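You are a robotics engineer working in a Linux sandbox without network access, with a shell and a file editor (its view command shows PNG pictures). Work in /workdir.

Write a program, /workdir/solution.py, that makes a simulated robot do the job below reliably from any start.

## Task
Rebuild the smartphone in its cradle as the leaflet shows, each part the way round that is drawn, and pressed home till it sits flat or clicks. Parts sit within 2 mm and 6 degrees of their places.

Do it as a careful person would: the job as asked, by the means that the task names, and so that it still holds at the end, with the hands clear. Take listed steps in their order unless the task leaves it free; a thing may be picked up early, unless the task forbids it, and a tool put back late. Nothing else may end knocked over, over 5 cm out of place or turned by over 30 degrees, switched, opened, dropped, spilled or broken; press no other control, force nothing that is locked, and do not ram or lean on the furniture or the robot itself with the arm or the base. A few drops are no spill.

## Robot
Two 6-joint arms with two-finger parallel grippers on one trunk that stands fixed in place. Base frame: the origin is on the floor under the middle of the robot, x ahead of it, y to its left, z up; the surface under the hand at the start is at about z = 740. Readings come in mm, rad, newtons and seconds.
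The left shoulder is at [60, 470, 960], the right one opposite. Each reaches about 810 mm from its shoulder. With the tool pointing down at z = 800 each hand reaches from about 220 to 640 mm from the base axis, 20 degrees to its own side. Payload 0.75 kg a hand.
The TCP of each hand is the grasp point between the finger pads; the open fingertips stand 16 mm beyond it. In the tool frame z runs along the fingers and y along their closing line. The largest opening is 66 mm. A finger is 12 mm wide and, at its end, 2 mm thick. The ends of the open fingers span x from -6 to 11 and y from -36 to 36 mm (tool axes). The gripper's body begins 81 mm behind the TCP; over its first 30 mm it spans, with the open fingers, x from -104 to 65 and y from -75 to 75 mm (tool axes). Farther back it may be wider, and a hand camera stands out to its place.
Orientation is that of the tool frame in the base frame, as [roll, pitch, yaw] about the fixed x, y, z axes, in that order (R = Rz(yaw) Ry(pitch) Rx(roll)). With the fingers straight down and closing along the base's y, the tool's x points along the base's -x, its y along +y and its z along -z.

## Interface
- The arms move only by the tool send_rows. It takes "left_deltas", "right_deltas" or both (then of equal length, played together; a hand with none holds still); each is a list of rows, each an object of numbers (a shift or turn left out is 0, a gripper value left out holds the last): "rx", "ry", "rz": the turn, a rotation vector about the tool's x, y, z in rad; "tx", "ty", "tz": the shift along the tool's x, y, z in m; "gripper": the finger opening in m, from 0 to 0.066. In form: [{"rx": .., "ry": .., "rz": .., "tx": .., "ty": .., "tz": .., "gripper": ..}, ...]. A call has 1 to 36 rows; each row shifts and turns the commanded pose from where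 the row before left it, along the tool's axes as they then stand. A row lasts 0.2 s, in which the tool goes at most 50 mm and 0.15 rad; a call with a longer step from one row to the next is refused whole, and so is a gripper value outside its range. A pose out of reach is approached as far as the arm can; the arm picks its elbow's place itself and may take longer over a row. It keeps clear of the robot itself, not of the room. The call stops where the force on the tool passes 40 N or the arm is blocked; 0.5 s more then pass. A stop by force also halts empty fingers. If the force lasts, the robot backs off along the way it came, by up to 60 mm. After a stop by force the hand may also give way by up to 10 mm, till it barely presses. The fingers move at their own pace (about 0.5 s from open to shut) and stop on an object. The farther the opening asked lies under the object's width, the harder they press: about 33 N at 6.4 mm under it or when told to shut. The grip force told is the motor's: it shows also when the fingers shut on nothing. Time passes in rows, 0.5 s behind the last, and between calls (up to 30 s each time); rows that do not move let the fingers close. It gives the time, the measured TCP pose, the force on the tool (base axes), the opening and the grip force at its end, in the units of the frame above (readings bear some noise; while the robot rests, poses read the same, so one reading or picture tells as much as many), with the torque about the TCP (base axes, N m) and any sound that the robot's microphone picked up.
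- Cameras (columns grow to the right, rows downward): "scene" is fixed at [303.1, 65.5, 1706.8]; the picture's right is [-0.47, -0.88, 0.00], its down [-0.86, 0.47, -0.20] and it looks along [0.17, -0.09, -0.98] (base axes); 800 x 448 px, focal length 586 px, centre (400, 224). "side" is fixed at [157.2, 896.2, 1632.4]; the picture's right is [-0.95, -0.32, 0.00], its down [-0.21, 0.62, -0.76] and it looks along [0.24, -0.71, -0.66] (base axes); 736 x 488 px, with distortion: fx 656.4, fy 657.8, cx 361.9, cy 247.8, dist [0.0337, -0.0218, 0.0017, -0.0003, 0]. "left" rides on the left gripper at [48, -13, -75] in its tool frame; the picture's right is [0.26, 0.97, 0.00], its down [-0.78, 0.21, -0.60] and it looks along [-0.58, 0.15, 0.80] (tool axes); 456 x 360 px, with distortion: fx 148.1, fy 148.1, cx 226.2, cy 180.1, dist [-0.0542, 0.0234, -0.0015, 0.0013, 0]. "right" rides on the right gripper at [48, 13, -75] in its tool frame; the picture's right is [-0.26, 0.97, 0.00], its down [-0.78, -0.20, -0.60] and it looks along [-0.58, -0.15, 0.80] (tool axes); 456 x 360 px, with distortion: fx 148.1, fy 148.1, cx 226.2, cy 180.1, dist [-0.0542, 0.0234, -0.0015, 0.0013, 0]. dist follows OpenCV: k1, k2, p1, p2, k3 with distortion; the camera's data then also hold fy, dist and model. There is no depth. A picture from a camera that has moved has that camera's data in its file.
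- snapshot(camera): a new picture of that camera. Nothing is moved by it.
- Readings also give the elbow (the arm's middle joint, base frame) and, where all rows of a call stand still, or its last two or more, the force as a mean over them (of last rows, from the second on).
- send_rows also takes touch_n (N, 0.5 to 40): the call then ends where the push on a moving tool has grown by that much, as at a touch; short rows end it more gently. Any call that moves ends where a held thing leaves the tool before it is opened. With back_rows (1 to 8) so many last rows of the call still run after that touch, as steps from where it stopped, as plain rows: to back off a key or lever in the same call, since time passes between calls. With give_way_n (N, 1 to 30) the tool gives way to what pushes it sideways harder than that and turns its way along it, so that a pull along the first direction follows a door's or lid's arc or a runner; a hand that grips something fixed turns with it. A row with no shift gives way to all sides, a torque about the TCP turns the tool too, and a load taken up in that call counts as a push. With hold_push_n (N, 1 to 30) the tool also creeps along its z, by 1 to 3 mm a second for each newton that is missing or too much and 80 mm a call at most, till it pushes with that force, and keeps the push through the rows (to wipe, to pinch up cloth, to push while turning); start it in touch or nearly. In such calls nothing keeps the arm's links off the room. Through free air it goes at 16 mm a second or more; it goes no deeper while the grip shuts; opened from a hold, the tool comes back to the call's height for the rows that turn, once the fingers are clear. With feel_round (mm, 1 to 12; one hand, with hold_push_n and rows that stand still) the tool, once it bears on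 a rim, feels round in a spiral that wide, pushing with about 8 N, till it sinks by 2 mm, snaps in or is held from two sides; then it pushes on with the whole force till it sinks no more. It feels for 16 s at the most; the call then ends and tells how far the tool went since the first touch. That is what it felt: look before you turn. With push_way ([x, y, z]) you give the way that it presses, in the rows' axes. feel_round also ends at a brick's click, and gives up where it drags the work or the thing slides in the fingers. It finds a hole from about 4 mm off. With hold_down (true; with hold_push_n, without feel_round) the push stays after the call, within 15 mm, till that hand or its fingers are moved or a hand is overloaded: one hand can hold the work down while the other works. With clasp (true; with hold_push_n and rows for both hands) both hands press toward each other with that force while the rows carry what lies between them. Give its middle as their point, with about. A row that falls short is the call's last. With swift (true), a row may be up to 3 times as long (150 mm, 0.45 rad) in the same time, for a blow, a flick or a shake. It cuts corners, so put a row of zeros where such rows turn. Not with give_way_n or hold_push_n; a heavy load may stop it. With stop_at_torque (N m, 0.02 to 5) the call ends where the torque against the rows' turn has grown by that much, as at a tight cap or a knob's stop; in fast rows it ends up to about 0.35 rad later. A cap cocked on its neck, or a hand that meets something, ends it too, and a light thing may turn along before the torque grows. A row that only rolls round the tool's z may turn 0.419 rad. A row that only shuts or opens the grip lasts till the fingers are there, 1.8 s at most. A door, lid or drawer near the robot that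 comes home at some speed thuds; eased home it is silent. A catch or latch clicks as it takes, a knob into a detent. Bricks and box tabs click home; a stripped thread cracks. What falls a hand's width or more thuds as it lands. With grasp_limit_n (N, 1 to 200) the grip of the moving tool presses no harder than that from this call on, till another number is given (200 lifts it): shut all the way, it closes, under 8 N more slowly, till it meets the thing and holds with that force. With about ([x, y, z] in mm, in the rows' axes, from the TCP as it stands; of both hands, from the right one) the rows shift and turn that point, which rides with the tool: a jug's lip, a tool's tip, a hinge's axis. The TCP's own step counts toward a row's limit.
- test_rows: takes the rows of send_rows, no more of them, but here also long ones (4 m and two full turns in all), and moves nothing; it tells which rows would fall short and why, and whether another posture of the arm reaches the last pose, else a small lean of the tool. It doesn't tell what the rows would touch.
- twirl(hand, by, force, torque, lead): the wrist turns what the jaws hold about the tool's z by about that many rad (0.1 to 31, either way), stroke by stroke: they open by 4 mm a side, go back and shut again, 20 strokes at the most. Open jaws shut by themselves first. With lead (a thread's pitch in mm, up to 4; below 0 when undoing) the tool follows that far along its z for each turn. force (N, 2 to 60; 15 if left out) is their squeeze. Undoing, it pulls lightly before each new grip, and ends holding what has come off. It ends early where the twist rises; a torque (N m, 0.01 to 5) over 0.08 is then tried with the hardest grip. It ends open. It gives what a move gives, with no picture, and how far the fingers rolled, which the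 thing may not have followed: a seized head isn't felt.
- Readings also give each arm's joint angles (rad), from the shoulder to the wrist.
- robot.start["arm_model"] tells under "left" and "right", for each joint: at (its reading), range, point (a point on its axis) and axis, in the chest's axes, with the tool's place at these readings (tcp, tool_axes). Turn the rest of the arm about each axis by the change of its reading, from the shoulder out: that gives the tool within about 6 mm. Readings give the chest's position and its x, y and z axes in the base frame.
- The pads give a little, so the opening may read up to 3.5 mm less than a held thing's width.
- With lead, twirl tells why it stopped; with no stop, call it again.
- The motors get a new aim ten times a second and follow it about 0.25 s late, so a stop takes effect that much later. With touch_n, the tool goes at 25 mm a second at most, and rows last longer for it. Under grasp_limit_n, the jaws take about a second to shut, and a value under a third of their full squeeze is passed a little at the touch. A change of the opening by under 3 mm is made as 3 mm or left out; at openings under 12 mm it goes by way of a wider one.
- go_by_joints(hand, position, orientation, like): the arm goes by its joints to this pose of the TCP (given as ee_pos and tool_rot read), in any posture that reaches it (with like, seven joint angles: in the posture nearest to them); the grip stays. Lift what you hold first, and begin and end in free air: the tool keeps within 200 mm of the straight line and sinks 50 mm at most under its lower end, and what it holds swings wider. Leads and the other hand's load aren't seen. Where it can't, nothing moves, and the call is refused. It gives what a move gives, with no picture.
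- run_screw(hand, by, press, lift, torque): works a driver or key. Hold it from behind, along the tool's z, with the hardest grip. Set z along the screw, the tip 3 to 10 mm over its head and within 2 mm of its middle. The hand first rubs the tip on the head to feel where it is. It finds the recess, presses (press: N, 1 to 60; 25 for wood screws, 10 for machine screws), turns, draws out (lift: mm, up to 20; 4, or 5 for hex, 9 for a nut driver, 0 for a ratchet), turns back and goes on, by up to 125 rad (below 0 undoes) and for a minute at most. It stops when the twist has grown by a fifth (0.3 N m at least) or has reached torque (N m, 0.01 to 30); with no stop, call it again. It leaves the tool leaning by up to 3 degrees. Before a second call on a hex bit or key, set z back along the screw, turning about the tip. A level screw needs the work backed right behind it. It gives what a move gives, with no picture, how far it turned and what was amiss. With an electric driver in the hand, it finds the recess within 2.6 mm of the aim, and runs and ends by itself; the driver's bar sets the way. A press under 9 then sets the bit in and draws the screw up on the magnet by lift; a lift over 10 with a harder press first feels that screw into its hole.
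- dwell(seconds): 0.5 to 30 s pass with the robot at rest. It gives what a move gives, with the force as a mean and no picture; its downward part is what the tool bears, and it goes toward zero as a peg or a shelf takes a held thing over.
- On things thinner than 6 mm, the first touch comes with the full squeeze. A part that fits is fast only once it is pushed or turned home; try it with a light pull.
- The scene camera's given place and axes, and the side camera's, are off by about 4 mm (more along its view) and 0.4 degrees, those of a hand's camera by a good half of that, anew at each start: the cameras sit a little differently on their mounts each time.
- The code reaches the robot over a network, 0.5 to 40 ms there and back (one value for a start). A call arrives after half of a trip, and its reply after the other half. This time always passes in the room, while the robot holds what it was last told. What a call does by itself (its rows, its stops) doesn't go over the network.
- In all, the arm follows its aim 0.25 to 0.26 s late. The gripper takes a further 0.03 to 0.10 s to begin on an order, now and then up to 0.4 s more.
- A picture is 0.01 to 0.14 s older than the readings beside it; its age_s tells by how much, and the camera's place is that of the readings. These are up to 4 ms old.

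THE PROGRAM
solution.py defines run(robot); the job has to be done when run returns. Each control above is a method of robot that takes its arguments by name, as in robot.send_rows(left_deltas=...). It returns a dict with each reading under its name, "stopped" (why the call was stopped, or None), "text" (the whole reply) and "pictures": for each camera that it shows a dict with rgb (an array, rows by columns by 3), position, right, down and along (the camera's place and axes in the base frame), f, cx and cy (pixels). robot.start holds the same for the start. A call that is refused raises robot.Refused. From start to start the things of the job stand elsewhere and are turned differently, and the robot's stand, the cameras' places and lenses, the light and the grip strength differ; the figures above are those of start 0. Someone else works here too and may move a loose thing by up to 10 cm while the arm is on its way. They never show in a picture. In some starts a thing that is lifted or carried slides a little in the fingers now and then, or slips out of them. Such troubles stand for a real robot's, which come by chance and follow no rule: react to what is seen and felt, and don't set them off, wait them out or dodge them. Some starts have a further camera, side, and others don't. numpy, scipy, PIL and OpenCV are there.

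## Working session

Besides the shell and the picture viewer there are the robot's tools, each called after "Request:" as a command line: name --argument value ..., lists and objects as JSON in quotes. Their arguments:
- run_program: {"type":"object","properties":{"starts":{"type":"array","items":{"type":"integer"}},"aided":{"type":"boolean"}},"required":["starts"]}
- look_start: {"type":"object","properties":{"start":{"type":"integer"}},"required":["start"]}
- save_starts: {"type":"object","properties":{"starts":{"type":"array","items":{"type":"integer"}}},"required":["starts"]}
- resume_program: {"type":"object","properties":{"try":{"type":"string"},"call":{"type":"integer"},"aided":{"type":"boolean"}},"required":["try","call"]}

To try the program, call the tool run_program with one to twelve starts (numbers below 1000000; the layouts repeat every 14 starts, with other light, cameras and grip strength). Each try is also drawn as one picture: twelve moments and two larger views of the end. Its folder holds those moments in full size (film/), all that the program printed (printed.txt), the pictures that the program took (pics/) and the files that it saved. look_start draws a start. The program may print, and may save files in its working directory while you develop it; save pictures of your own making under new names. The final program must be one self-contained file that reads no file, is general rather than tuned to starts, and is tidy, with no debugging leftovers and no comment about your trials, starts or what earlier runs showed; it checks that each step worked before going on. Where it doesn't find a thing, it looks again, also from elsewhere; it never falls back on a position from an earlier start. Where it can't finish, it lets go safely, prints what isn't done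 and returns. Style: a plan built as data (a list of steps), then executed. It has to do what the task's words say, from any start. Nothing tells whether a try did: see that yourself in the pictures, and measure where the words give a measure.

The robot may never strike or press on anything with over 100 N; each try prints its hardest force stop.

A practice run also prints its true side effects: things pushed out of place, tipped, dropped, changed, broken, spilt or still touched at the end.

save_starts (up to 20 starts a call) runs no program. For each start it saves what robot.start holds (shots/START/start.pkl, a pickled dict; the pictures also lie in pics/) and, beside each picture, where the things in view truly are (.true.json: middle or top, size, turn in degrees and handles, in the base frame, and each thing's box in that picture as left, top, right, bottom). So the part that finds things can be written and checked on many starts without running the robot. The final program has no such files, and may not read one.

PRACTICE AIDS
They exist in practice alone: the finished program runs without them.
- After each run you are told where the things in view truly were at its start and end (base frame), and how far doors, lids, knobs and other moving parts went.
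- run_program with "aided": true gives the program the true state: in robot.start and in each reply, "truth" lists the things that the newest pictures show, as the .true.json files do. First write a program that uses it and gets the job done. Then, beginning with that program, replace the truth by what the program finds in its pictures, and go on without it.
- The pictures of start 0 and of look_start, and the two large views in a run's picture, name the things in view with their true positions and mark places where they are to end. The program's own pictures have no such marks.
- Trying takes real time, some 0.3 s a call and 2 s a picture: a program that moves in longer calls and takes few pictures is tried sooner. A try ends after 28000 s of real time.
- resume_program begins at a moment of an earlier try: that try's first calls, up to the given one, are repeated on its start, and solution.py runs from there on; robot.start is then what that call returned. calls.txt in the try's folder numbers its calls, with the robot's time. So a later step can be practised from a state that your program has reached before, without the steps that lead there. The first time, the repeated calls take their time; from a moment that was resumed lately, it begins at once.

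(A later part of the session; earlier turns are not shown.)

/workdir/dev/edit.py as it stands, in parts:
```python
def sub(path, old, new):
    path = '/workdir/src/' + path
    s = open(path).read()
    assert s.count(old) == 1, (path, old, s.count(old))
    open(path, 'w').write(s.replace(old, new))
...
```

```bash
cd /workdir && sed -n 1,380p src/f_job.py
```

```text
# ------------------------------------------------------------------------------------------------ the job

LEANS = {44: 5, 36: .5, 28: 0, 20: 1, 10: 4}
CEILING, THIN, RELAY_COST, SWING = 785., 2.5, 6., 109.
INSET, RISE, DOWN = 1.5, (2., 1.6), np.array([0, 0, -1.])
PARKING = {hand: flat(370, 340 * side, 900) @ leaning(0, .35) for hand, side in SIDE.items()}
FINGER_POINTS = np.array([(x + k * grown_x, y + k * grown_y, 16.6 - k * 31.6)
                          for k in (0, .05, .1, .16, .23, .3, .4, .6, 1)
                          for x, grown_x in ((-2.5, -7), (3.5, 0), (9.5, 6.3)) for y, grown_y in ((0, 2.8), (2, 11))])

# pose: the tool in the part's axes.  across: how wide the part is between the fingers.  kind: heading and lean.
# last_lean: to which the hand swings if the part has to be righted.
Grip = namedtuple('Grip', 'pose across kind cost last_lean', defaults=[None])
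# spot: where the part is set down on the way, or None if it goes to its seat.
Leg = namedtuple('Leg', 'cost arm grip spot')


class Unfinished(Exception):
    pass


TROUBLES = Unfinished, Dropped, np.linalg.LinAlgError


def seat_of(name):
    return flat(*PARTS[name].seat)


def outline_of(name):
    return at_height(rect(*PARTS[name].size[:2]), 0)


def by_cost(legs):
    return sorted((leg for leg in legs if leg.cost < np.inf), key=lambda leg: leg.cost)


def grips_for(name, lowest_bite, stance=np.eye(4)):
    (length, width, height), bite = size_of(name, stance), max(PARTS[name].bite, lowest_bite)
    for quarter, (lean, cost) in product(range(4), LEANS.items()):
        across = length if quarter % 2 else width
        if across <= 60:
            pose = leaning(quarter * np.pi / 2, np.radians(lean), bite)
            yield Grip(pose, across, (quarter, lean), cost + 8 * (height < THIN and across < width))


def canted(grips, height):
    """These grips with the hand swung sideways about its fingertips, to reach farther, as far as a part of this height allows."""
    for grip, angle in product(grips, np.radians((-24, -16, -8, 8, 16, 24))):
        pose = grip.pose @ pose_of(None, TIP) @ pose_of(turn([angle, 0, 0])) @ pose_of(None, -TIP)
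        step = grip.across * abs(pose[2, 1])
        if step < height - 1:
            yield grip._replace(pose=raised(pose, step / 4), cost=grip.cost + 6 + 2 * step)


def moving_grips(name, stance):
    """Grips that carry a part as it is, face down or on an edge."""
    tall = size_of(name, stance)[2]
    grips = list(grips_for(name, max(tall - 5, .1), stance))
    return [grip._replace(pose=inv(stance) @ grip.pose) for grip in chain(grips, canted(grips, min(tall, 7)))]


def righting_grips(name, stance):
    """Grips that turn a part from its face or an edge toward its underside."""
    if stance[2, 2] < -.5:
        for grip in grips_for(name, .1):
            lean = grip.kind[1]
            if lean > 30:
                yield grip._replace(pose=inv(stance) @ grip.pose, cost=grip.cost - lean,
                                    last_lean=(max(LEANS) if PARTS[name].size[2] < THIN else lean) - SWING)
    else:
        across, _, tall = size_of(name, stance)
        for way, lean in product((1, -1), LEANS):
            if lean - 45 * way < 70:
                pose = inv(stance) @ leaning(way * np.pi / 2, np.radians(lean), tall - 5)
                yield Grip(pose, across, (way, lean), lean / 4, lean - 45 * way)


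def leading_corner(name, side):
    return np.array([-1, side, 0]) * PARTS[name].size / 2


def entering(name, side, tilt):
    """The part's pose from its seat as it enters, with the corner toward the arm lowest."""
    part, corner = PARTS[name], leading_corner(name, side)
    if part.hover is None:
        shift, (pitch, roll) = -INSET * np.sign(corner), np.maximum(tilt, np.divide(RISE, part.size[:2]))
    else:
        shift, (pitch, roll) = (0, 0, part.hover), tilt
    R = turn([-side * roll, -pitch, 0])
    return pose_of(R, corner - R @ corner + shift)


def intrusion(T, opening, height_under):
    """How deep the fingers or the hand would reach into things at this pose."""
    fingers = apply(T, np.vstack([(FINGER_POINTS + (0, opening / 2, 0)) * (1, side, 1) for side in (-1, 1)]))
    hand = apply(T, HAND_OUTLINE[:-2])
    return max((height_under(fingers) - fingers[:, 2]).max(), (np.maximum(height_under(hand), TABLE_Z + 20) + 6 - hand[:, 2]).max(), 0)


def room_for(T, across, height_under, gaps):
    """The widest of these gaps by which the fingers can stand open around a part without meeting its neighbours."""
    least = intrusion(T, across, height_under)
    return next((gap for gap in gaps if intrusion(T, across + gap + 1.5, height_under) < least + .5), gaps[-1])


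class Job:
    def __init__(self, robot):
        self.robot, self.belief = robot, Belief()
        self.arms = [Arm(robot, self.belief, hand) for hand in SIDE]
        self.sight = Sight(robot, self.belief)
        self.home, self.out, self.handlings = set(), set(SIDE), 0
        self.setbacks, self.misses, self.tries = Counter(), Counter(), Counter()

    # ---------------------------------------------------------------- getting about

    def held_by(self, arm):
        return [name for name in PARTS if self.belief.parent.get(name) == arm.tool]

    def park(self, arm):
        if arm.hand in self.out:
            arm.send(arm.through(arm.way_to(PARKING[arm.hand], CEILING + 25)))
            self.out.remove(arm.hand)

    def go(self, arm, T, **options):
        """Brings a hand over the work to a pose, once the other one is out of the way."""
        self.park(self.arms[arm is self.arms[0]])
        self.out.add(arm.hand)
        load = [apply(self.belief.local[name], outline_of(name)) for name in self.held_by(arm)]
        far = np.hypot(*(apply(T, TIP) - arm.tip())[:2]) > 25 or np.abs(arm.angles_for(T) - arm.angles).max() > .3
        arm.run_in(T, way=arm.way_to(raised(T, 8), CEILING, load) if far else [], **options)

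    def look_from(self, arm, x, y, z):
        views = [flat(x, y, z) @ leaning(heading * SIDE[arm.hand], lean) for lean in (.6, .4) for heading in (0, -.3, -.6, -1.2, .5)]
        self.go(arm, next((T for T in views if arm.reaches(T)), views[2]), opening=66)
        return self.sight.picture(arm)

    def nearer_arm(self, y):
        """The arm for work at this y; near the middle, the one that is out already."""
        return max(self.arms, key=lambda arm: y * SIDE[arm.hand] + 50 * (arm.hand in self.out))

    # ---------------------------------------------------------------- finding things

    def survey(self):
        """Measures the fingers in the hand cameras, and finds the cradle, the mats and the back cover."""
        left, right = self.arms
        for arm in self.arms:
            picture = Picture(self.robot.start['pictures'][arm.hand])
            picture.image[..., 1:] = 0
            self.belief.learn(*self.sight.match(arm, picture, arm.tool)[1])
        self.find_fixture(left, 'cradle', 540, 20)
        self.find_fixture(left, 'wide mat', 500, 220)
        self.belief.put(BACK, None, flat(500, 230, TABLE_Z), spread(50, 5, .1, 1))
        self.find(BACK)
        self.find_fixture(right, 'module mat', 500, -180)

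    def find_fixture(self, arm, name, x, y):
        sigma, level = spread(10, .2, .001, .1), TABLE_Z + MAT_HEIGHT
        self.belief.put(name, None, flat(x, y, level), sigma)
        for part in PARTS:
            if PARTS[part].mat == name:
                self.belief.put(part, name, flat(*PARTS[part].stand, STAND_HEIGHT), spread(.5, .15, .004, .01))
        for dx, dy in ((-25, 0), (-60, 50), (-60, -50), (-100, 0)):
            picture = self.look_from(arm, x + dx, y + dy + 40 * SIDE[arm.hand] * (name == 'cradle'), 870)
            if self.sight.search(arm, picture, name, (x, y, level), 140, np.radians(np.arange(-32, 33, 4)), sigma):
                self.sight.see(arm, picture, 'cradle')
                self.sight.see(arm, picture, arm.tool)
                return
        raise Unfinished(f'the {name} was not found')

    def find(self, name):
        """Looks for a part around where it was last believed to be, lying and on edge: for a sure match nearby, then for any."""
        large = name in LARGE
        (x, y), z, step = self.belief.pose(name)[:2, 3], *((870, 130) if large else (805, 80))
        places = {(np.clip(x + i * step, 400, 560), np.clip(y + j * step, -380, 420)) for i, j in product(range(-1, 2), range(-2, 3))}
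        places = sorted(places, key=lambda place: np.hypot((4 if large else 1) * (place[0] - x), place[1] - y))
        stances = [{}] + [dict(on_edge=True, radius=75)] * bool(edges_of(name))
        looks = chain(product(stances, [] if large else places[:5], [1.75]), product(stances, places, [0.]))
        for options, (px, py), least_rating in looks:
            arm = self.nearer_arm(py)
            picture = self.look_from(arm, px - 15, py, z)
            self.take_bearings(arm, picture, [name])
            if self.search(arm, picture, name, px, py, least_rating=least_rating, **options):
                note('FOUND', name, untwist(self.belief.pose(name)) * (1, 1, 1, 57.3, 57.3, 57.3), options, least_rating, level=0)  #D
                return
        raise Unfinished(f'the {name} was not found')

    def search(self, arm, picture, name, x, y, radius=120, least_rating=0., on_edge=False):
        part, large = PARTS[name], name in LARGE
        half = 90 if on_edge else part.period / 2
        yaws = yaw_of(self.belief.pose(name)) + np.radians(np.arange(-half, half, 7.5 if max(part.size) > 50 else 15))
        centre = x, y, TABLE_Z + (4 if large else 12)
        return self.sight.search(arm, picture, name, centre, radius + 75 * large, yaws, spread(4, 2.5, .05, .15), least_rating, on_edge)

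    def take_bearings(self, arm, picture, doubtful):
        """Measures the nearest fixture in view, and the phone if it is near, which tells where the camera is."""
        def distance(name):
            return np.linalg.norm(self.belief.pose(name)[:3, 3] - arm.tip())

        for fixture in sorted((name for name in ('cradle', *MATS) if name in self.belief.local), key=distance)[:2]:
            if self.sight.see(arm, picture, fixture, doubtful):
                break
        for host in (FRAME, BOARD):
            if host in self.home and host not in doubtful and distance(host) < 130:
                if host == FRAME or any(PARTS[name].host == host for name in doubtful):
                    self.measure(arm, picture, host, doubtful)

    def measure(self, arm, picture, name, without=()):
        """Tells whether a part shows at or near the pose at which it is believed to be."""
        if self.sight.see(arm, picture, name, without):
            return True
        cov = self.belief.cov.copy()
        self.belief.loosen(name, spread(3, 1.5, .1, .15))
        if self.sight.see(arm, picture, name, without):
            return True
        self.belief.cov = cov
        return False

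    def check(self, arm, name, either_way=False):
        picture = self.sight.picture(arm)
        self.take_bearings(arm, picture, [name])
        if either_way:
            self.sight.tell_way_round(arm, picture, name)
        seen = self.measure(arm, picture, name)
        note('   OFFSET', name, self.offset(name) * (1, 1, 1, 1e3, 1e3, 1e3), level=1 if np.abs(self.offset(name)).max() < 10 else 3)  #D
        return seen

    def back_cover_moved(self, arm, name):
        """Tells whether the back cover, lying near where a hand works on another part, is found in a new place."""
        x, y, _ = before = self.belief.pose(BACK)[:3, 3]
        if name == BACK or self.belief.parent[BACK] is not None or np.linalg.norm(before - arm.tip()) > 200:
            return False
        picture = self.sight.picture(arm)
        self.take_bearings(arm, picture, [name])
        if not self.measure(arm, picture, BACK):
            self.search(arm, picture, BACK, x, y)
        note('BACKMOVED', before, self.belief.pose(BACK)[:3, 3], level=1) if np.linalg.norm(self.belief.pose(BACK)[:3, 3] - before) > 10 else 0  #D
        return np.linalg.norm(self.belief.pose(BACK)[:3, 3] - before) > 10

    def inspect(self, *names):
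        """Measures parts in the phone from above and from two sides, and looks for those that aren't there."""
        x, y, _ = np.mean([self.place_of(name)[:3, 3] for name in names], 0)
        arm, sightings, yaws = self.nearer_arm(y), Counter(), Counter()
        for name in names:
            self.belief.put(name, PARTS[name].host, seat_of(name), spread(1.5, 1, .06, .02 if name in LARGE else .06))
        for dx, dy in ((-8, 0), (-75, -10), (-45, 70)):
            picture = self.look_from(arm, x + dx, y + dy * SIDE[arm.hand], 795)
            self.take_bearings(arm, picture, names)
            seen = [name for name in names if self.measure(arm, picture, name)]
            sightings.update(seen)
            yaws.update({name: self.sight.square_yaw(arm, picture, name) for name in seen if PARTS[name].period == 90})
        for name, fourfold in yaws.items():
            note('  SQUARE', name, '%.2f %.1f' % (abs(fourfold), np.degrees(np.angle(fourfold) / 4)), level=0)  #D
            if abs(np.angle(fourfold)) > .45:
                self.belief.local[name] = self.belief.local[name] @ flat(yaw=np.angle(fourfold) / 4 - yaw_of(self.belief.local[name]))
        for name in names:
            note('  INSPECT', name, sightings[name], self.offset(name) * (1, 1, 1, 1e3, 1e3, 1e3), 'misfit', np.array(self.misfit(name)), level=0)  #D
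            if sightings[name] < 2:
                self.find(name)

    def place_of(self, name):
        return self.belief.pose(PARTS[name].host) @ seat_of(name)

    def offset(self, name):
        return untwist(inv(self.place_of(name)) @ self.belief.pose(name))

    def corner_offsets(self, name, pose=np.eye(4)):
        """How far the part's corners are from where they would be at this pose from its seat."""
        return apply(twist(self.offset(name)), outline_of(name)) - apply(pose, outline_of(name))

    def misfit(self, name):
        """How far the part's corners are aside of their places, and above them, at the most."""
        offsets = self.corner_offsets(name)
        return np.abs(offsets[:, :2]).max(), offsets[:, 2].max()

    def hides_parts(self, name):
        """Tells whether this is a cover lying on the phone; if it has to come off, the parts under it need a new look."""
        return name in LOOSE_UNDER and self.offset(name)[2] > -6

    # ---------------------------------------------------------------- choosing how to carry

    def surroundings(self, name, pose):
        return self.sight.relief(*pose[:2, 3], 180, .6, self.belief.family(name))

    def overhangs(self, name):
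        """Tells whether the fingertips can reach below a part's underside."""
        return self.belief.parent[name] in (PARTS[name].mat or FRAME, FRAME)

    def tilt_for(self, arm, name, grip_pose):
        """The least pitch or roll at which an arm with this grip can bring the part to its seat, or None."""
        way = np.array([1, 0] if abs(grip_pose[0, 1]) > .7 else [0, 1])
        tilts = (way * tilt for tilt in np.radians(np.arange(0, 27, 2)))
        return next((tilt for tilt in tilts if arm.works_at(self.place_of(name) @ entering(name, SIDE[arm.hand], tilt) @ grip_pose)), None)

    def setback(self, arm, grip):
        """A grip costs the more, the more often it or one across the same sides has failed since the last pick."""
        return self.setbacks[arm.hand, grip.across] + self.setbacks[arm.hand, grip.kind]

    def ways_in(self, name, grips):
        """The arms and grips with which a part can be brought to its seat."""
        place, width = self.place_of(name), PARTS[name].size[1]
        height_under = self.surroundings(name, place)
        for arm, grip in product(self.arms, grips):
            tilt = self.tilt_for(arm, name, grip.pose)
            if tilt is not None:
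                T = place @ entering(name, SIDE[arm.hand], tilt) @ grip.pose
                squeeze = sum(intrusion(T, grip.across + gap, height_under) for gap in (2, 5))
                cost = (.4 if name == BACK else .04) * np.degrees(tilt.max()) ** 2 + 3 * (not arm.reaches(T, .06))
                cost += 12 * (grip.across != width > 50) + self.tries[name, arm.hand, grip.across] / 2
                yield Leg(grip.cost + squeeze + cost, arm, grip, None)

    def next_leg(self, name):
        """The best way to take a part to its seat, or else to a free spot from which another grip can take it on."""
        here = self.belief.pose(name)
        height_under = self.surroundings(name, here)

        def pick_cost(arm, grip, caution=2.):
            T = here @ grip.pose
            if not arm.works_at(T, .015):
                return np.inf
            return caution * intrusion(T, min(grip.across + 4, 66), height_under) + self.setback(arm, grip)

        def picks_with(grips, caution):
            return by_cost(Leg(grip.cost + pick_cost(arm, grip, caution), arm, grip, None) for arm, grip in product(self.arms, grips))

        stance = stance_of(name, here)
        if stance[2, 2] < .5:
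            swings = (leg for pick in picks_with(righting_grips(name, stance), .25) for leg in self.swings(name, pick))
            moves = (leg for pick in picks_with(moving_grips(name, stance), 2.) for leg in self.moves(name, stance, pick))
            return next(chain(swings, moves), None)
        grips = list(grips_for(name, -np.inf if self.overhangs(name) else .1))
        levelled = inv(here) @ flat(*here[:3, 3], yaw_of(here))
        if levelled[2, 2] < np.cos(.03):
            grips += [grip._replace(pose=levelled @ grip.pose, cost=grip.cost + 1) for grip in grips]
        unseen = 30 * self.hides_parts(name)
        legs = by_cost(leg._replace(cost=leg.cost + pick_cost(leg.arm, leg.grip) + unseen) for leg in self.ways_in(name, grips))
        picks = picks_with(chain(grips, canted(grips, PARTS[name].size[2])), 2.)
        onward = by_cost(self.ways_in(name, list(grips_for(name, .1))))
        for awkwardness, spot in self.free_spots(name) if picks and onward else ():
            if legs and legs[0].cost < picks[0].cost + RELAY_COST + onward[0].cost + awkwardness + .5:
                break
            first, second = (next((leg for leg in options[:12] if leg.arm.works_at(spot @ leg.grip.pose, .08)), None)
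                             for options in (picks, onward))
            if first:
                rest = second.cost if second else 50 + 30 * awkwardness
                legs = by_cost(legs + [first._replace(cost=first.cost + RELAY_COST + awkwardness + rest, spot=spot)])
        return legs[0] if legs else None

    def swings(self, name, pick):
        """Ways to right a part: swung past its edge and let go over a free spot, it topples onto its underside."""
        T = leaning(np.pi - 1.7 * SIDE[pick.arm.hand], np.radians(pick.grip.last_lean))
        T = raised(T, max(7 - apply(T, HAND_OUTLINE)[:, 2].min(), 1 - apply(T @ inv(pick.grip.pose), outline_of(name))[:, 2].min()))
        height_under = self.sight.relief(430, 0, 280, 2, [name])
        for lift, (_, spot) in product((0, 10), self.free_spots(name)):
            if pick.arm.works_at(spot @ T, .08) and height_under(apply(spot @ T, HAND_BACK)).max() < TABLE_Z + 1 + lift:
                yield pick._replace(spot=raised(spot, lift) @ T @ inv(pick.grip.pose))

    def moves(self, name, stance, pick):
        """Ways to set a part down as it is, face down or on an edge, on a free spot at which a hand can right it."""
        righting = list(product(self.arms, righting_grips(name, stance)))
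        for spot in (spot @ stance for _, spot in self.free_spots(name)):
            if pick.arm.works_at(spot @ pick.grip.pose, .08) and any(arm.works_at(spot @ grip.pose, .2) for arm, grip in righting):
                yield pick._replace(spot=spot)

    def free_spots(self, name):
        """Poses on the table between the arms with room for the part and the fingers, the least awkward first."""
        length, width, _ = PARTS[name].size
        height_under = self.sight.relief(430, 0, 280, 2, self.belief.family(name))
        grid = np.array([(x, y, 0) for x, y in product(np.linspace(-.5, .5, 31), repeat=2)])
        room = grid * (length + (14 if length > 60 else 36), width + 30, 0)
        places = product(range(360, 441, 20), range(-160, 161, 20), np.radians(np.arange(-120, 121, 15)))
        for awkwardness, x, y, yaw in sorted((np.hypot(x - 400, y) / 200 + abs(yaw) / 2, x, y, yaw) for x, y, yaw in places):
            if height_under(apply(flat(x, y, 0, yaw), room)).max() < TABLE_Z + 1:
                yield awkwardness, flat(x, y, TABLE_Z, yaw)

    # ---------------------------------------------------------------- carrying

    def pick(self, arm, name, grip):
        """Takes a part; tells whether it is in the hand."""
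        belief, height = self.belief, PARTS[name].size[2]
        planned = belief.pose(name)
```

```bash
cd /workdir && cat > tmp/ed.py <<'EOF'
from edit import *
sub('f_job', """        looks = chain(product(stances, [] if large else places[:5], [1.75]), product(stances, places, [0.]))
        for options, (px, py), least_rating in looks:
""", """        sure = [] if large else chain(product(stances, places[:5], [1.75]), product(stances[:1], places[5:], [1.75]))
        for options, (px, py), least_rating in chain(sure, product(stances, places, [0.])):
""")
sub('f_job', "lying and on edge: for a sure match nearby, then for any.", "lying and on edge: for a sure match, then for any.")
EOF
cat dev/edit.py; PYTHONPATH=dev python3 tmp/ed.py; grep -n "sure" src/f_job.py; sed -n 380,731p src/f_job.py
```

```text
def sub(path, old, new):
    path = '/workdir/src/' + path
    s = open(path).read()
    assert s.count(old) == 1, (path, old, s.count(old))
    open(path, 'w').write(s.replace(old, new))
def between(path, first, last, new):
    path = '/workdir/src/' + path
    s = open(path).read()
    a = s.index(first); b = s.index(last, a) if last else len(s)
    open(path, 'w').write(s[:a] + new + s[b:])
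144:        """Measures the fingers in the hand cameras, and finds the cradle, the mats and the back cover."""
171:        """Looks for a part around where it was last believed to be, lying and on edge: for a sure match nearby, then for any."""
195:        """Measures the nearest fixture in view, and the phone if it is near, which tells where the camera is."""
205:                    self.measure(arm, picture, host, doubtful)
207:    def measure(self, arm, picture, name, without=()):
223:        seen = self.measure(arm, picture, name)
234:        if not self.measure(arm, picture, BACK):
240:        """Measures parts in the phone from above and from two sides, and looks for those that aren't there."""
248:            seen = [name for name in names if self.measure(arm, picture, name)]
431:        """Measures how the part sits between the fingers now; it tips there, the more if it is thin, but hardly turns."""
675:        """Makes sure that parts have stayed in their places, and does so again once one of them has been put back."""
        planned = belief.pose(name)
        height_under, clear = self.surroundings(name, planned), height - min(PARTS[name].bite, 0)
        opening = min(grip.across + room_for(planned @ grip.pose, grip.across, height_under, (18, 12, 8, 6, 4)), 66)
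        self.go(arm, raised(planned @ grip.pose, clear + 22), opening=min(grip.across + 30, 66))
        if self.back_cover_moved(arm, name):
            return False
        for above in (clear + 5, None):
            if not self.check(arm, name, either_way=above is not None):
                self.setbacks[arm.hand, grip.across] += 1
                if name in LARGE or not self.search(arm, self.sight.picture(arm), name, *planned[:2, 3], 20, least_rating=1.8):
                    self.find(name)
                return False
            if np.abs(untwist(inv(planned) @ belief.pose(name)) / (8, 8, 8, .2, .2, .2)).max() > 1:
                return False
            if above:
                arm.settle(raised(belief.pose(name) @ grip.pose, above), 1.5, 1.5, tries=3)
        arm.open(opening, rest=0)
        T = raised(belief.pose(name) @ grip.pose, -.6 * min(self.misses[name, arm.hand], 2))
        arm.settle(raised(T, clear + 3), 1., 1.5, tries=4)
        if arm.settle(T, .9, .5, rise=clear + 3, tries=12):
            note('   at', apply(T, TIP) - arm.tip(), 'opening', opening)  #D
            if height < THIN and not self.overhangs(name):
                arm.lead(raised(arm.pose(), -.5), 1.5 * DOWN)
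            arm.open(grip.across - (4.5 if height < 3 else 6), rest=3)
        note('   shut', apply(T, TIP) - arm.tip(), 'width', arm.opening, 'of', grip.across, level=1 if -1.6 < arm.opening - grip.across < .5 else 0)  #D
        if not -2.2 < arm.opening - grip.across < 1:
            self.setbacks[arm.hand, grip.across] += 2.5
            self.setbacks[arm.hand, grip.kind] += 1.5
            self.misses[name, arm.hand] += arm.opening < grip.across
            arm.open(opening)
            arm.rise(25, pace=.5)
            belief.loosen(name, spread(3, .4, .02, .15))
            return False
        belief.hand_over(name, arm.tool, spread(.7, .4, .01, .005))
        belief.local[name][1, 3] = 0
        self.home.discard(name)
        self.setbacks.clear()
        arm.holding = arm.opening
        arm.rise(25, pace=.5)
        return True

    def let_go(self, arm, name, onto):
        """Opens as far as there is room, and rises clear of the part."""
        self.belief.hand_over(name, onto, spread(.5, .5, .03, .02))
        height_under = self.surroundings(name, self.belief.pose(name))
        room = room_for(raised(arm.pose(), -1.5 if PARTS[name].clicks else .7), arm.opening, height_under, (10, 7, 5, 3.5))
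        note('   room', room)  #D
        arm.open(arm.opening + room)
        arm.rise(16, pace=.5)

    def check_hold(self, arm, name):
        """Measures how the part sits between the fingers now; it tips there, the more if it is thin, but hardly turns."""
        closing, tip = np.abs(self.belief.local[name][1, :2]) > .7, .05 if PARTS[name].size[2] < 3 else .018
        self.belief.loosen(name, np.r_[np.where(closing, .4, .8), .8, np.where(closing, tip, min(tip, 1 / arm.opening)), .006])
        return self.check(arm, name)

    def set_down(self, arm, name, spot=None):
        """Lays a part on the table, at a given spot or else at the first that the hand reaches."""
        def goal():
            T = spot @ inv(self.belief.local[name])
            return raised(T, max(TABLE_Z - apply(T, FINGER_POINTS)[:, 2].min(), 0))

        if spot is None:
            spots = (spot for _, spot in self.free_spots(name) if arm.works_at(spot @ inv(self.belief.local[name])))
            spot = next(spots, self.belief.pose(name))
        self.go(arm, raised(goal(), 16))
        if self.back_cover_moved(arm, name):
            return self.set_down(arm, name)
        self.check_hold(arm, name)
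        arm.run_in(raised(goal(), 4), learn=.7)
        arm.run_in(raised(goal(), -1), learn=0)
        self.let_go(arm, name, None)
        stance = stance_of(name, spot)
        stance = stance if (spot @ inv(stance))[2, 2] > .99 else np.eye(4)
        place = self.belief.local[name] @ inv(stance)
        self.belief.put(name, None, flat(*place[:2, 3], TABLE_Z, yaw_of(place)) @ stance, spread_in(stance, spread(2, .3, .003, .06)))

    def draw_in(self, arm, name, tilt):
        """Sets a part's lowest corner down inside its brackets and draws it up against them, first across, then along.

        Tells whether the picture shows it between them."""
        side, place = SIDE[arm.hand], self.place_of(name)
        corner, pose = leading_corner(name, side), entering(name, side, tilt)
        along, across = np.sign(corner[:2, None]) * place[:3, :2].T

        def stray():
            return apply(self.belief.pose(name), corner) - apply(place, corner)

        def push(way, force):
            arm.lead(pose_of(None, way * (max(-way @ stray(), 0) + .5)) @ arm.pose(), force)
            note('   push', stray() * (1, -side, 1), (self.offset(name)[3:] * 1e3).round(), level=2)  #D

        def straighten(force):
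            roll, _, yaw = self.offset(name)[3:]
            R = place[:3, :3] @ turn([side * np.clip(-side * roll - max(tilt[1], .008), 0, .03), 0, -yaw]) @ place[:3, :3].T
            pivot = apply(self.belief.pose(name), corner)
            arm.lead(pose_of(R, pivot - R @ pivot) @ arm.pose(), force)

        def between_brackets():
            self.jolted(FRAME)
            self.belief.loosen(name, spread(.8, .4, .015, .007))
            seen = self.check(arm, name)
            short = -np.sign(corner[:2]) * self.corner_offsets(name, pose @ flat(*INSET * np.sign(corner[:2])))[:, :2]
            note('  DRAWN', name, seen, 'corner', (apply(twist(self.offset(name)), corner) - corner) * (1, -side, 1), (self.offset(name)[3:] * 1e3).round(), 'worst', np.array([short.min(), short.max()]), level=0)  #D
            return seen and short.min() > -.95 and short.max() < 1.15

        T = place @ pose @ inv(self.belief.local[name])
        arm.settle(raised(T, 5), 1., 1.5, tries=3)
        arm.settle(raised(T, .3), .9, 1.2, tries=8)
        push(DOWN, 4.5 * DOWN)
        push(across, 4.5 * DOWN + 1.5 * across)
        straighten(4.5 * DOWN + .7 * across)
        push(along, 4.5 * DOWN + .5 * across + (2.5 if PARTS[name].size[1] > 50 and tilt[1] < .02 else 1.5) * along)
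        arm.lead(arm.pose(), 2 * DOWN)
        if between_brackets():
            return True
        if np.abs(stray()[:2]).max() > .8:
            return False
        straighten(2 * DOWN)
        return between_brackets()

    def hover_over(self, arm, name, tilt):
        """Holds a part just over its seat, high enough for the fingertips to keep clear of its neighbours.

        Once the back cover's rim is down around the parts it stays there, since it would jolt them on its way out."""
        pose = entering(name, SIDE[arm.hand], tilt)
        T = self.place_of(name) @ pose @ inv(self.belief.local[name])
        height_under = self.surroundings(name, T)
        lift = max(intrusion(raised(T, -2.7), arm.opening + gap, height_under) for gap in (4, 8, 13)) * (name != FRAME)
        arm.settle(raised(T, lift + 5), *((.6, 1.5, 8, 8) if name == BACK else (1., 1.5, 8, 3)))
        short = 0
        for i in range(16):
            miss = arm.run_in(raised(T, lift), learn=.4)
            short = short + 1 if miss[2] < -1 else 0
            if short > 2:
                lift, short = lift - miss[2], 0
            offsets = self.corner_offsets(name, raised(pose, lift))
            entered = name == BACK and offsets[:, 2].mean() + lift < 1.8 and np.abs(offsets[:, 0]).max() < 1.3
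            note('     hover', i, 'lift %.1f' % lift, 'x', offsets[:, 0].mean().round(2), 'y', offsets[:, 1].mean().round(2), 'z', offsets[:, 2], entered, level=2)  #D
            if entered or np.all(np.abs(offsets) < (1 + .06 * i) * np.array([.6, .6, .9])):
                break
        note('  HOVER', name, i, 'lift %.1f' % lift, self.offset(name)[:3], (self.offset(name)[3:] * 1e3).round(), level=0)  #D
        return True

    def insert(self, arm, name):
        """Puts the part in the hand into its place, or lays it on the table if it is held too badly for that."""
        part = PARTS[name]
        for above in (18, 8, 8, 8):
            tilt = self.tilt_for(arm, name, inv(self.belief.local[name]))
            if tilt is None:
                break
            self.go(arm, raised(self.place_of(name) @ entering(name, SIDE[arm.hand], tilt) @ inv(self.belief.local[name]), above))
            if not self.check_hold(arm, name):
                break
            if above < 10 and arm.reaches(self.place_of(name) @ entering(name, SIDE[arm.hand], tilt) @ inv(self.belief.local[name]), -.02):
                if (self.draw_in if part.hover is None else self.hover_over)(arm, name, tilt):
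                    self.let_go(arm, name, part.host)
                    self.jolted(part.host)
                    return True
                arm.rise(8, pace=.5)
        note('SHIFTED', name, level=0)  #D
        self.set_down(arm, name)
        return False

    def jolted(self, name):
        """Allows for the play that a part and those under it have in their places."""
        while name in PARTS:
            self.belief.loosen(name, spread(.2, 0, 0, .002) if name == FRAME else spread(.6, .3, .01, .015))
            name = PARTS[name].host

    def carry(self, name, leg):
        """Takes a part one leg further; tells whether it has been put into the phone."""
        note('LEG', name, leg.arm.hand, 'cost %.1f' % leg.cost, 'heading %.0f' % np.degrees(yaw_of(leg.grip.pose)), 'lean %.0f' % np.degrees(np.arcsin(leg.grip.pose[2, 0])), *(('tilt', np.degrees(self.tilt_for(leg.arm, name, leg.grip.pose))) if leg.spot is None else ('to', untwist(leg.spot)[[0, 1, 5]])), level=1)  #D
        try:
            if not self.pick(leg.arm, name, leg.grip):
                return False
            checkpoint(self, 'held ' + name)  #D
            if leg.spot is not None:
                self.set_down(leg.arm, name, leg.spot)
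                return False
            self.tries[name, leg.arm.hand, leg.grip.across] += 1
            return self.insert(leg.arm, name)
        except Dropped:
            checkpoint(self, 'dropped ' + name)  #D
            self.belief.hand_over(name, None, spread(20, 20, .3, .5))
            leg.arm.rise(20)
            self.find(name)
            return False

    # ---------------------------------------------------------------- pressing

    def pointing(self, spot):
        """The arm that gets to a spot best, and its pose with the fingertips on it."""
        def touch(arm, lean):
            away = spot - SHOULDER[arm.hand]
            return flat(*spot, np.arctan2(away[1], away[0]) + .35 * SIDE[arm.hand]) @ flat(x=1) @ leaning(0, lean)

        arm, lean = min(product(self.arms, np.radians([30, 36, 42])),
                        key=lambda c: max(c[0].angles_for(touch(*c))[1], 1.02) + .1 * c[1] - .03 * (c[0].hand in self.out))
        return arm, touch(arm, lean)

    def nudge(self, name):
        """Pushes a part that lies a little off toward its place, from the side on which it stands out the most.

        Tells whether there was room for the fingers there."""
        outline, here = outline_of(name), self.belief.pose(name)
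        proud = (self.corner_offsets(name) * np.sign(outline))[:, :2]
        corner, axis = np.unravel_index(proud.argmax(), proud.shape)
        weights = (outline[:, axis] == outline[corner, axis]) * np.maximum(proud[:, axis], 0) ** 2
        handle = weights @ (outline - 4 * np.sign(outline) * (np.arange(3) != axis)) / weights.sum()
        outward = np.r_[here[:2, axis], 0] * np.sign(outline[corner, axis])
        arm, T = self.pointing(apply(here, handle + (0, 0, min(PARTS[name].size[2] / 2, 2))))
        height_under = self.sight.relief(*here[:2, 3], 180, .5, ())
        free = [back for back in np.arange(0, 9, .5)
                if max(intrusion(flat(*(back + more) * outward) @ T, 0, height_under) for more in (0, 1, 2)) < .4]
        if not free:
            return False
        clear = free[0]
        start = flat(*(clear + 2) * outward) @ T
        self.go(arm, raised(start, 16), opening=0)
        arm.settle(raised(start, 8), 1., 1.5, tries=4)
        arm.settle(start, 1., .6, rise=8, tries=8)
        note('  NUDGE', name, arm.hand, 'handle', handle[:2], 'out', outward, 'clear', clear, 'proud %.1f' % proud.max(), 'at', arm.tip() - apply(start, TIP), level=0)  #D
        arm.lead(flat(*(clear - proud.max() - .7) * outward) @ T, np.zeros(3))
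        note('     went', arm.tip() - apply(start, TIP), level=0)  #D
        arm.rise(16, pace=.5)
        self.jolted(PARTS[name].host)
        return True

    def press(self, name, hardest):
        """Presses a part with the fingertips, spread if it is a wide one, harder and harder till it clicks."""
        part, clicks = PARTS[name], self.clicks()
        arm, T = self.pointing(apply(self.belief.pose(name), (0, 0, part.size[2])))
        self.go(arm, raised(T, 10), opening=.4 * part.size[1] * (part.size[1] > 50))
        arm.run_in(raised(T, 3), rise=6, learn=.7)
        arm.settle(raised(T, .8), .9, 1., rise=6, tries=8)
        touching, down = arm.aim, arm.bracing(.8 * DOWN + .23 * T[:3, 2])
        for force in range(7, hardest + 1, 5):
            ran = arm.send([touching + force * down], rest=2)
            note(f'   push {force}', apply(T, TIP) - arm.tip(), 'F', arm.force, 'aim1 %.3f' % arm.aim[1], self.clicks() > clicks)  #D
            if self.clicks() > clicks or not ran or np.hypot(*(apply(T, TIP) - arm.tip())[:2]) > min(part.size[:2]) / 4 + .08 * force:
                break
        if ran:
            arm.send([touching], rest=0)
        arm.rise(16, pace=.5)
        note('  PRESSED', name, force, self.clicks() > clicks, level=0)  #D
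        self.jolted(part.host)

    # ---------------------------------------------------------------- steps

    def clicks(self):
        """How many parts have been heard to click home, less those heard to pop out again."""
        return sum(arm.heard['snap'] + arm.heard['click'] - arm.heard['pop'] for arm in self.arms)

    def in_doubt(self, name):
        """A part that has clicked home stays there, unless one has been heard to pop out for good."""
        return not PARTS[name].clicks or self.clicks() < sum(PARTS[other].clicks for other in self.home)

    def fit(self, name):
        """Carries, nudges and presses a part till it has clicked, or till the pictures show it lying flat in its place."""
        part, clicks, presses, nudges = PARTS[name], self.clicks(), 0, 0
        for _ in range(24):
            (aside, above), (x, y, *_, yaw) = self.misfit(name), self.offset(name)
            above -= {FRAME: .6, 'battery': .5}.get(name, 0)
            down = above < 1 and aside < 1.9 - 1.6 * max(above - .5, 0)
            if (self.clicks() > clicks and np.hypot(x, y) < 4 or down and presses > 2) if part.clicks else down:
                seated = seat_of(name) @ flat(*np.clip((x, y), -PLAY, PLAY), 0, yaw)
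                self.belief.put(name, part.host, seated, spread(.15, .1, .002, .2 / max(part.size)))
                self.home.add(name)
                checkpoint(self, 'done ' + name)  #D
                return
            if aside < (2.2 if part.clicks else .8) and above < 4 and abs(yaw) < .07 and presses < (3 if part.clicks else 1):
                self.press(name, 7 if not part.clicks else 32 if 'cover' in name else 17 + 5 * (presses > 1))
                presses += 1
            else:
                leg, hid_parts = self.next_leg(name), self.hides_parts(name)
                self.handlings += 1
                if above < 4 and aside < (8 if leg is None else 3.2 * (nudges < 2 and not part.clicks)) and self.nudge(name):
                    nudges += 1
                elif leg is None:
                    break
                elif self.carry(name, leg):
                    presses = nudges = 0
                else:
                    if (hid_parts or leg.spot is None) and not self.hides_parts(name):
                        for other in LOOSE_UNDER.get(name, ()):
                            self.confirm(other)
                    if self.misfit(name)[0] > 3:
                        continue
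            self.inspect(name)
            checkpoint(self, 'placed ' + name)  #D
        self.home.discard(name)
        raise Unfinished(f'the {name} could not be fitted')

    def confirm(self, *names):
        """Makes sure that parts have stayed in their places, and does so again once one of them has been put back."""
        for _ in range(5):
            doubtful, handlings = list(filter(self.in_doubt, names)), self.handlings
            if doubtful:
                self.inspect(*doubtful)
            for name in filter(self.in_doubt, doubtful):
                self.fit(name)
            if self.handlings == handlings:
                return
        raise Unfinished(f'the {" and the ".join(names)} would not stay in place')

    def withdraw(self):
        """Puts down what a hand still holds, and takes both hands away."""
        for arm in self.arms:
            for name in self.held_by(arm):
                with suppress(*TROUBLES):
                    self.set_down(arm, name)
                arm.open(arm.opening + 10)
            self.park(arm)


PLAN = [
    (Job.survey,),
    (Job.fit, FRAME),
    (Job.fit, 'earpiece'),
    (Job.fit, 'wide camera'),
    (Job.fit, 'main camera'),
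    (Job.confirm, 'earpiece'),
    (Job.fit, 'vibration unit'),
    (Job.fit, 'loudspeaker'),
    (Job.fit, 'charging socket'),
    (Job.confirm, 'vibration unit', 'loudspeaker'),
    (Job.fit, BOARD),
    (Job.fit, 'card reader'),
    (Job.confirm, BOARD),
    (Job.fit, 'chip shield'),
    (Job.confirm, BOARD),
    (Job.fit, 'battery'),
    (Job.confirm, 'vibration unit', 'loudspeaker', 'charging socket'),
    (Job.fit, 'speaker cover'),
    (Job.confirm, BOARD, 'card reader', 'chip shield'),
    (Job.fit, 'board cover'),
    (Job.confirm, 'battery', 'speaker cover'),
    (Job.confirm, 'earpiece', 'wide camera', 'main camera'),
    (Job.fit, BACK),
]


def run(robot):
    job = Job(robot)
    try:
        for action, *names in PLAN:
            action(job, *names)
    except (*TROUBLES, robot.Refused) as trouble:
        print(f'Stopped: {trouble}. Not fitted:', ', '.join(name for name in PARTS if name not in job.home))
    job.withdraw()Traceback (most recent call last):
  File "/workdir/tmp/ed.py", line 2, in <module>
    sub('f_job', """        looks = chain(product(stances, [] if large else places[:5], [1.75]), product(stances, places, [0.]))
    ~~~^^^^^^^^^^^^^^^^^^^^^^^^^^^^^^^^^^^^^^^^^^^^^^^^^^^^^^^^^^^^^^^^^^^^^^^^^^^^^^^^^^^^^^^^^^^^^^^^^^^^^^^^^^^^^^^^^^^^^^^^^
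            for options, (px, py), least_rating in looks:
            ^^^^^^^^^^^^^^^^^^^^^^^^^^^^^^^^^^^^^^^^^^^^^
    """, """        sure = [] if large else chain(product(stances, places[:5], [1.75]), product(stances[:1], places[5:], [1.75]))
    ^^^^^^^^^^^^^^^^^^^^^^^^^^^^^^^^^^^^^^^^^^^^^^^^^^^^^^^^^^^^^^^^^^^^^^^^^^^^^^^^^^^^^^^^^^^^^^^^^^^^^^^^^^^^^^^^^^^^^^^^^^^^^
            for options, (px, py), least_rating in chain(sure, product(stances, places, [0.])):
            ^^^^^^^^^^^^^^^^^^^^^^^^^^^^^^^^^^^^^^^^^^^^^^^^^^^^^^^^^^^^^^^^^^^^^^^^^^^^^^^^^^^
    """)
    ^^^^
  File "/workdir/dev/edit.py", line 3, in sub
    s = open(path).read()
        ~~~~^^^^^^
FileNotFoundError: [Errno 2] No such file or directory: '/workdir/src/f_job'
```

```bash
cd /workdir && sed -i "s/sub('f_job',/sub('f_job.py',/" tmp/ed.py && PYTHONPATH=dev python3 tmp/ed.py && sed -n 170,186p src/f_job.py && python3 build.py && python3 -m py_compile solution.py && (python3 -m pyflakes solution.py 2>/dev/null; awk 'length>140' solution.py | wc -l) && cp -r src tmp/src_112 && cp solution.py tmp/solution_112.py
```

```text
    def find(self, name):
        """Looks for a part around where it was last believed to be, lying and on edge: for a sure match, then for any."""
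        large = name in LARGE
        (x, y), z, step = self.belief.pose(name)[:2, 3], *((870, 130) if large else (805, 80))
        places = {(np.clip(x + i * step, 400, 560), np.clip(y + j * step, -380, 420)) for i, j in product(range(-1, 2), range(-2, 3))}
        places = sorted(places, key=lambda place: np.hypot((4 if large else 1) * (place[0] - x), place[1] - y))
        stances = [{}] + [dict(on_edge=True, radius=75)] * bool(edges_of(name))
        sure = [] if large else chain(product(stances, places[:5], [1.75]), product(stances[:1], places[5:], [1.75]))
        for options, (px, py), least_rating in chain(sure, product(stances, places, [0.])):
            arm = self.nearer_arm(py)
            picture = self.look_from(arm, px - 15, py, z)
            self.take_bearings(arm, picture, [name])
            if self.search(arm, picture, name, px, py, least_rating=least_rating, **options):
                note('FOUND', name, untwist(self.belief.pose(name)) * (1, 1, 1, 57.3, 57.3, 57.3), options, least_rating, level=0)  #D
                return
        raise Unfinished(f'the {name} was not found')

0
```

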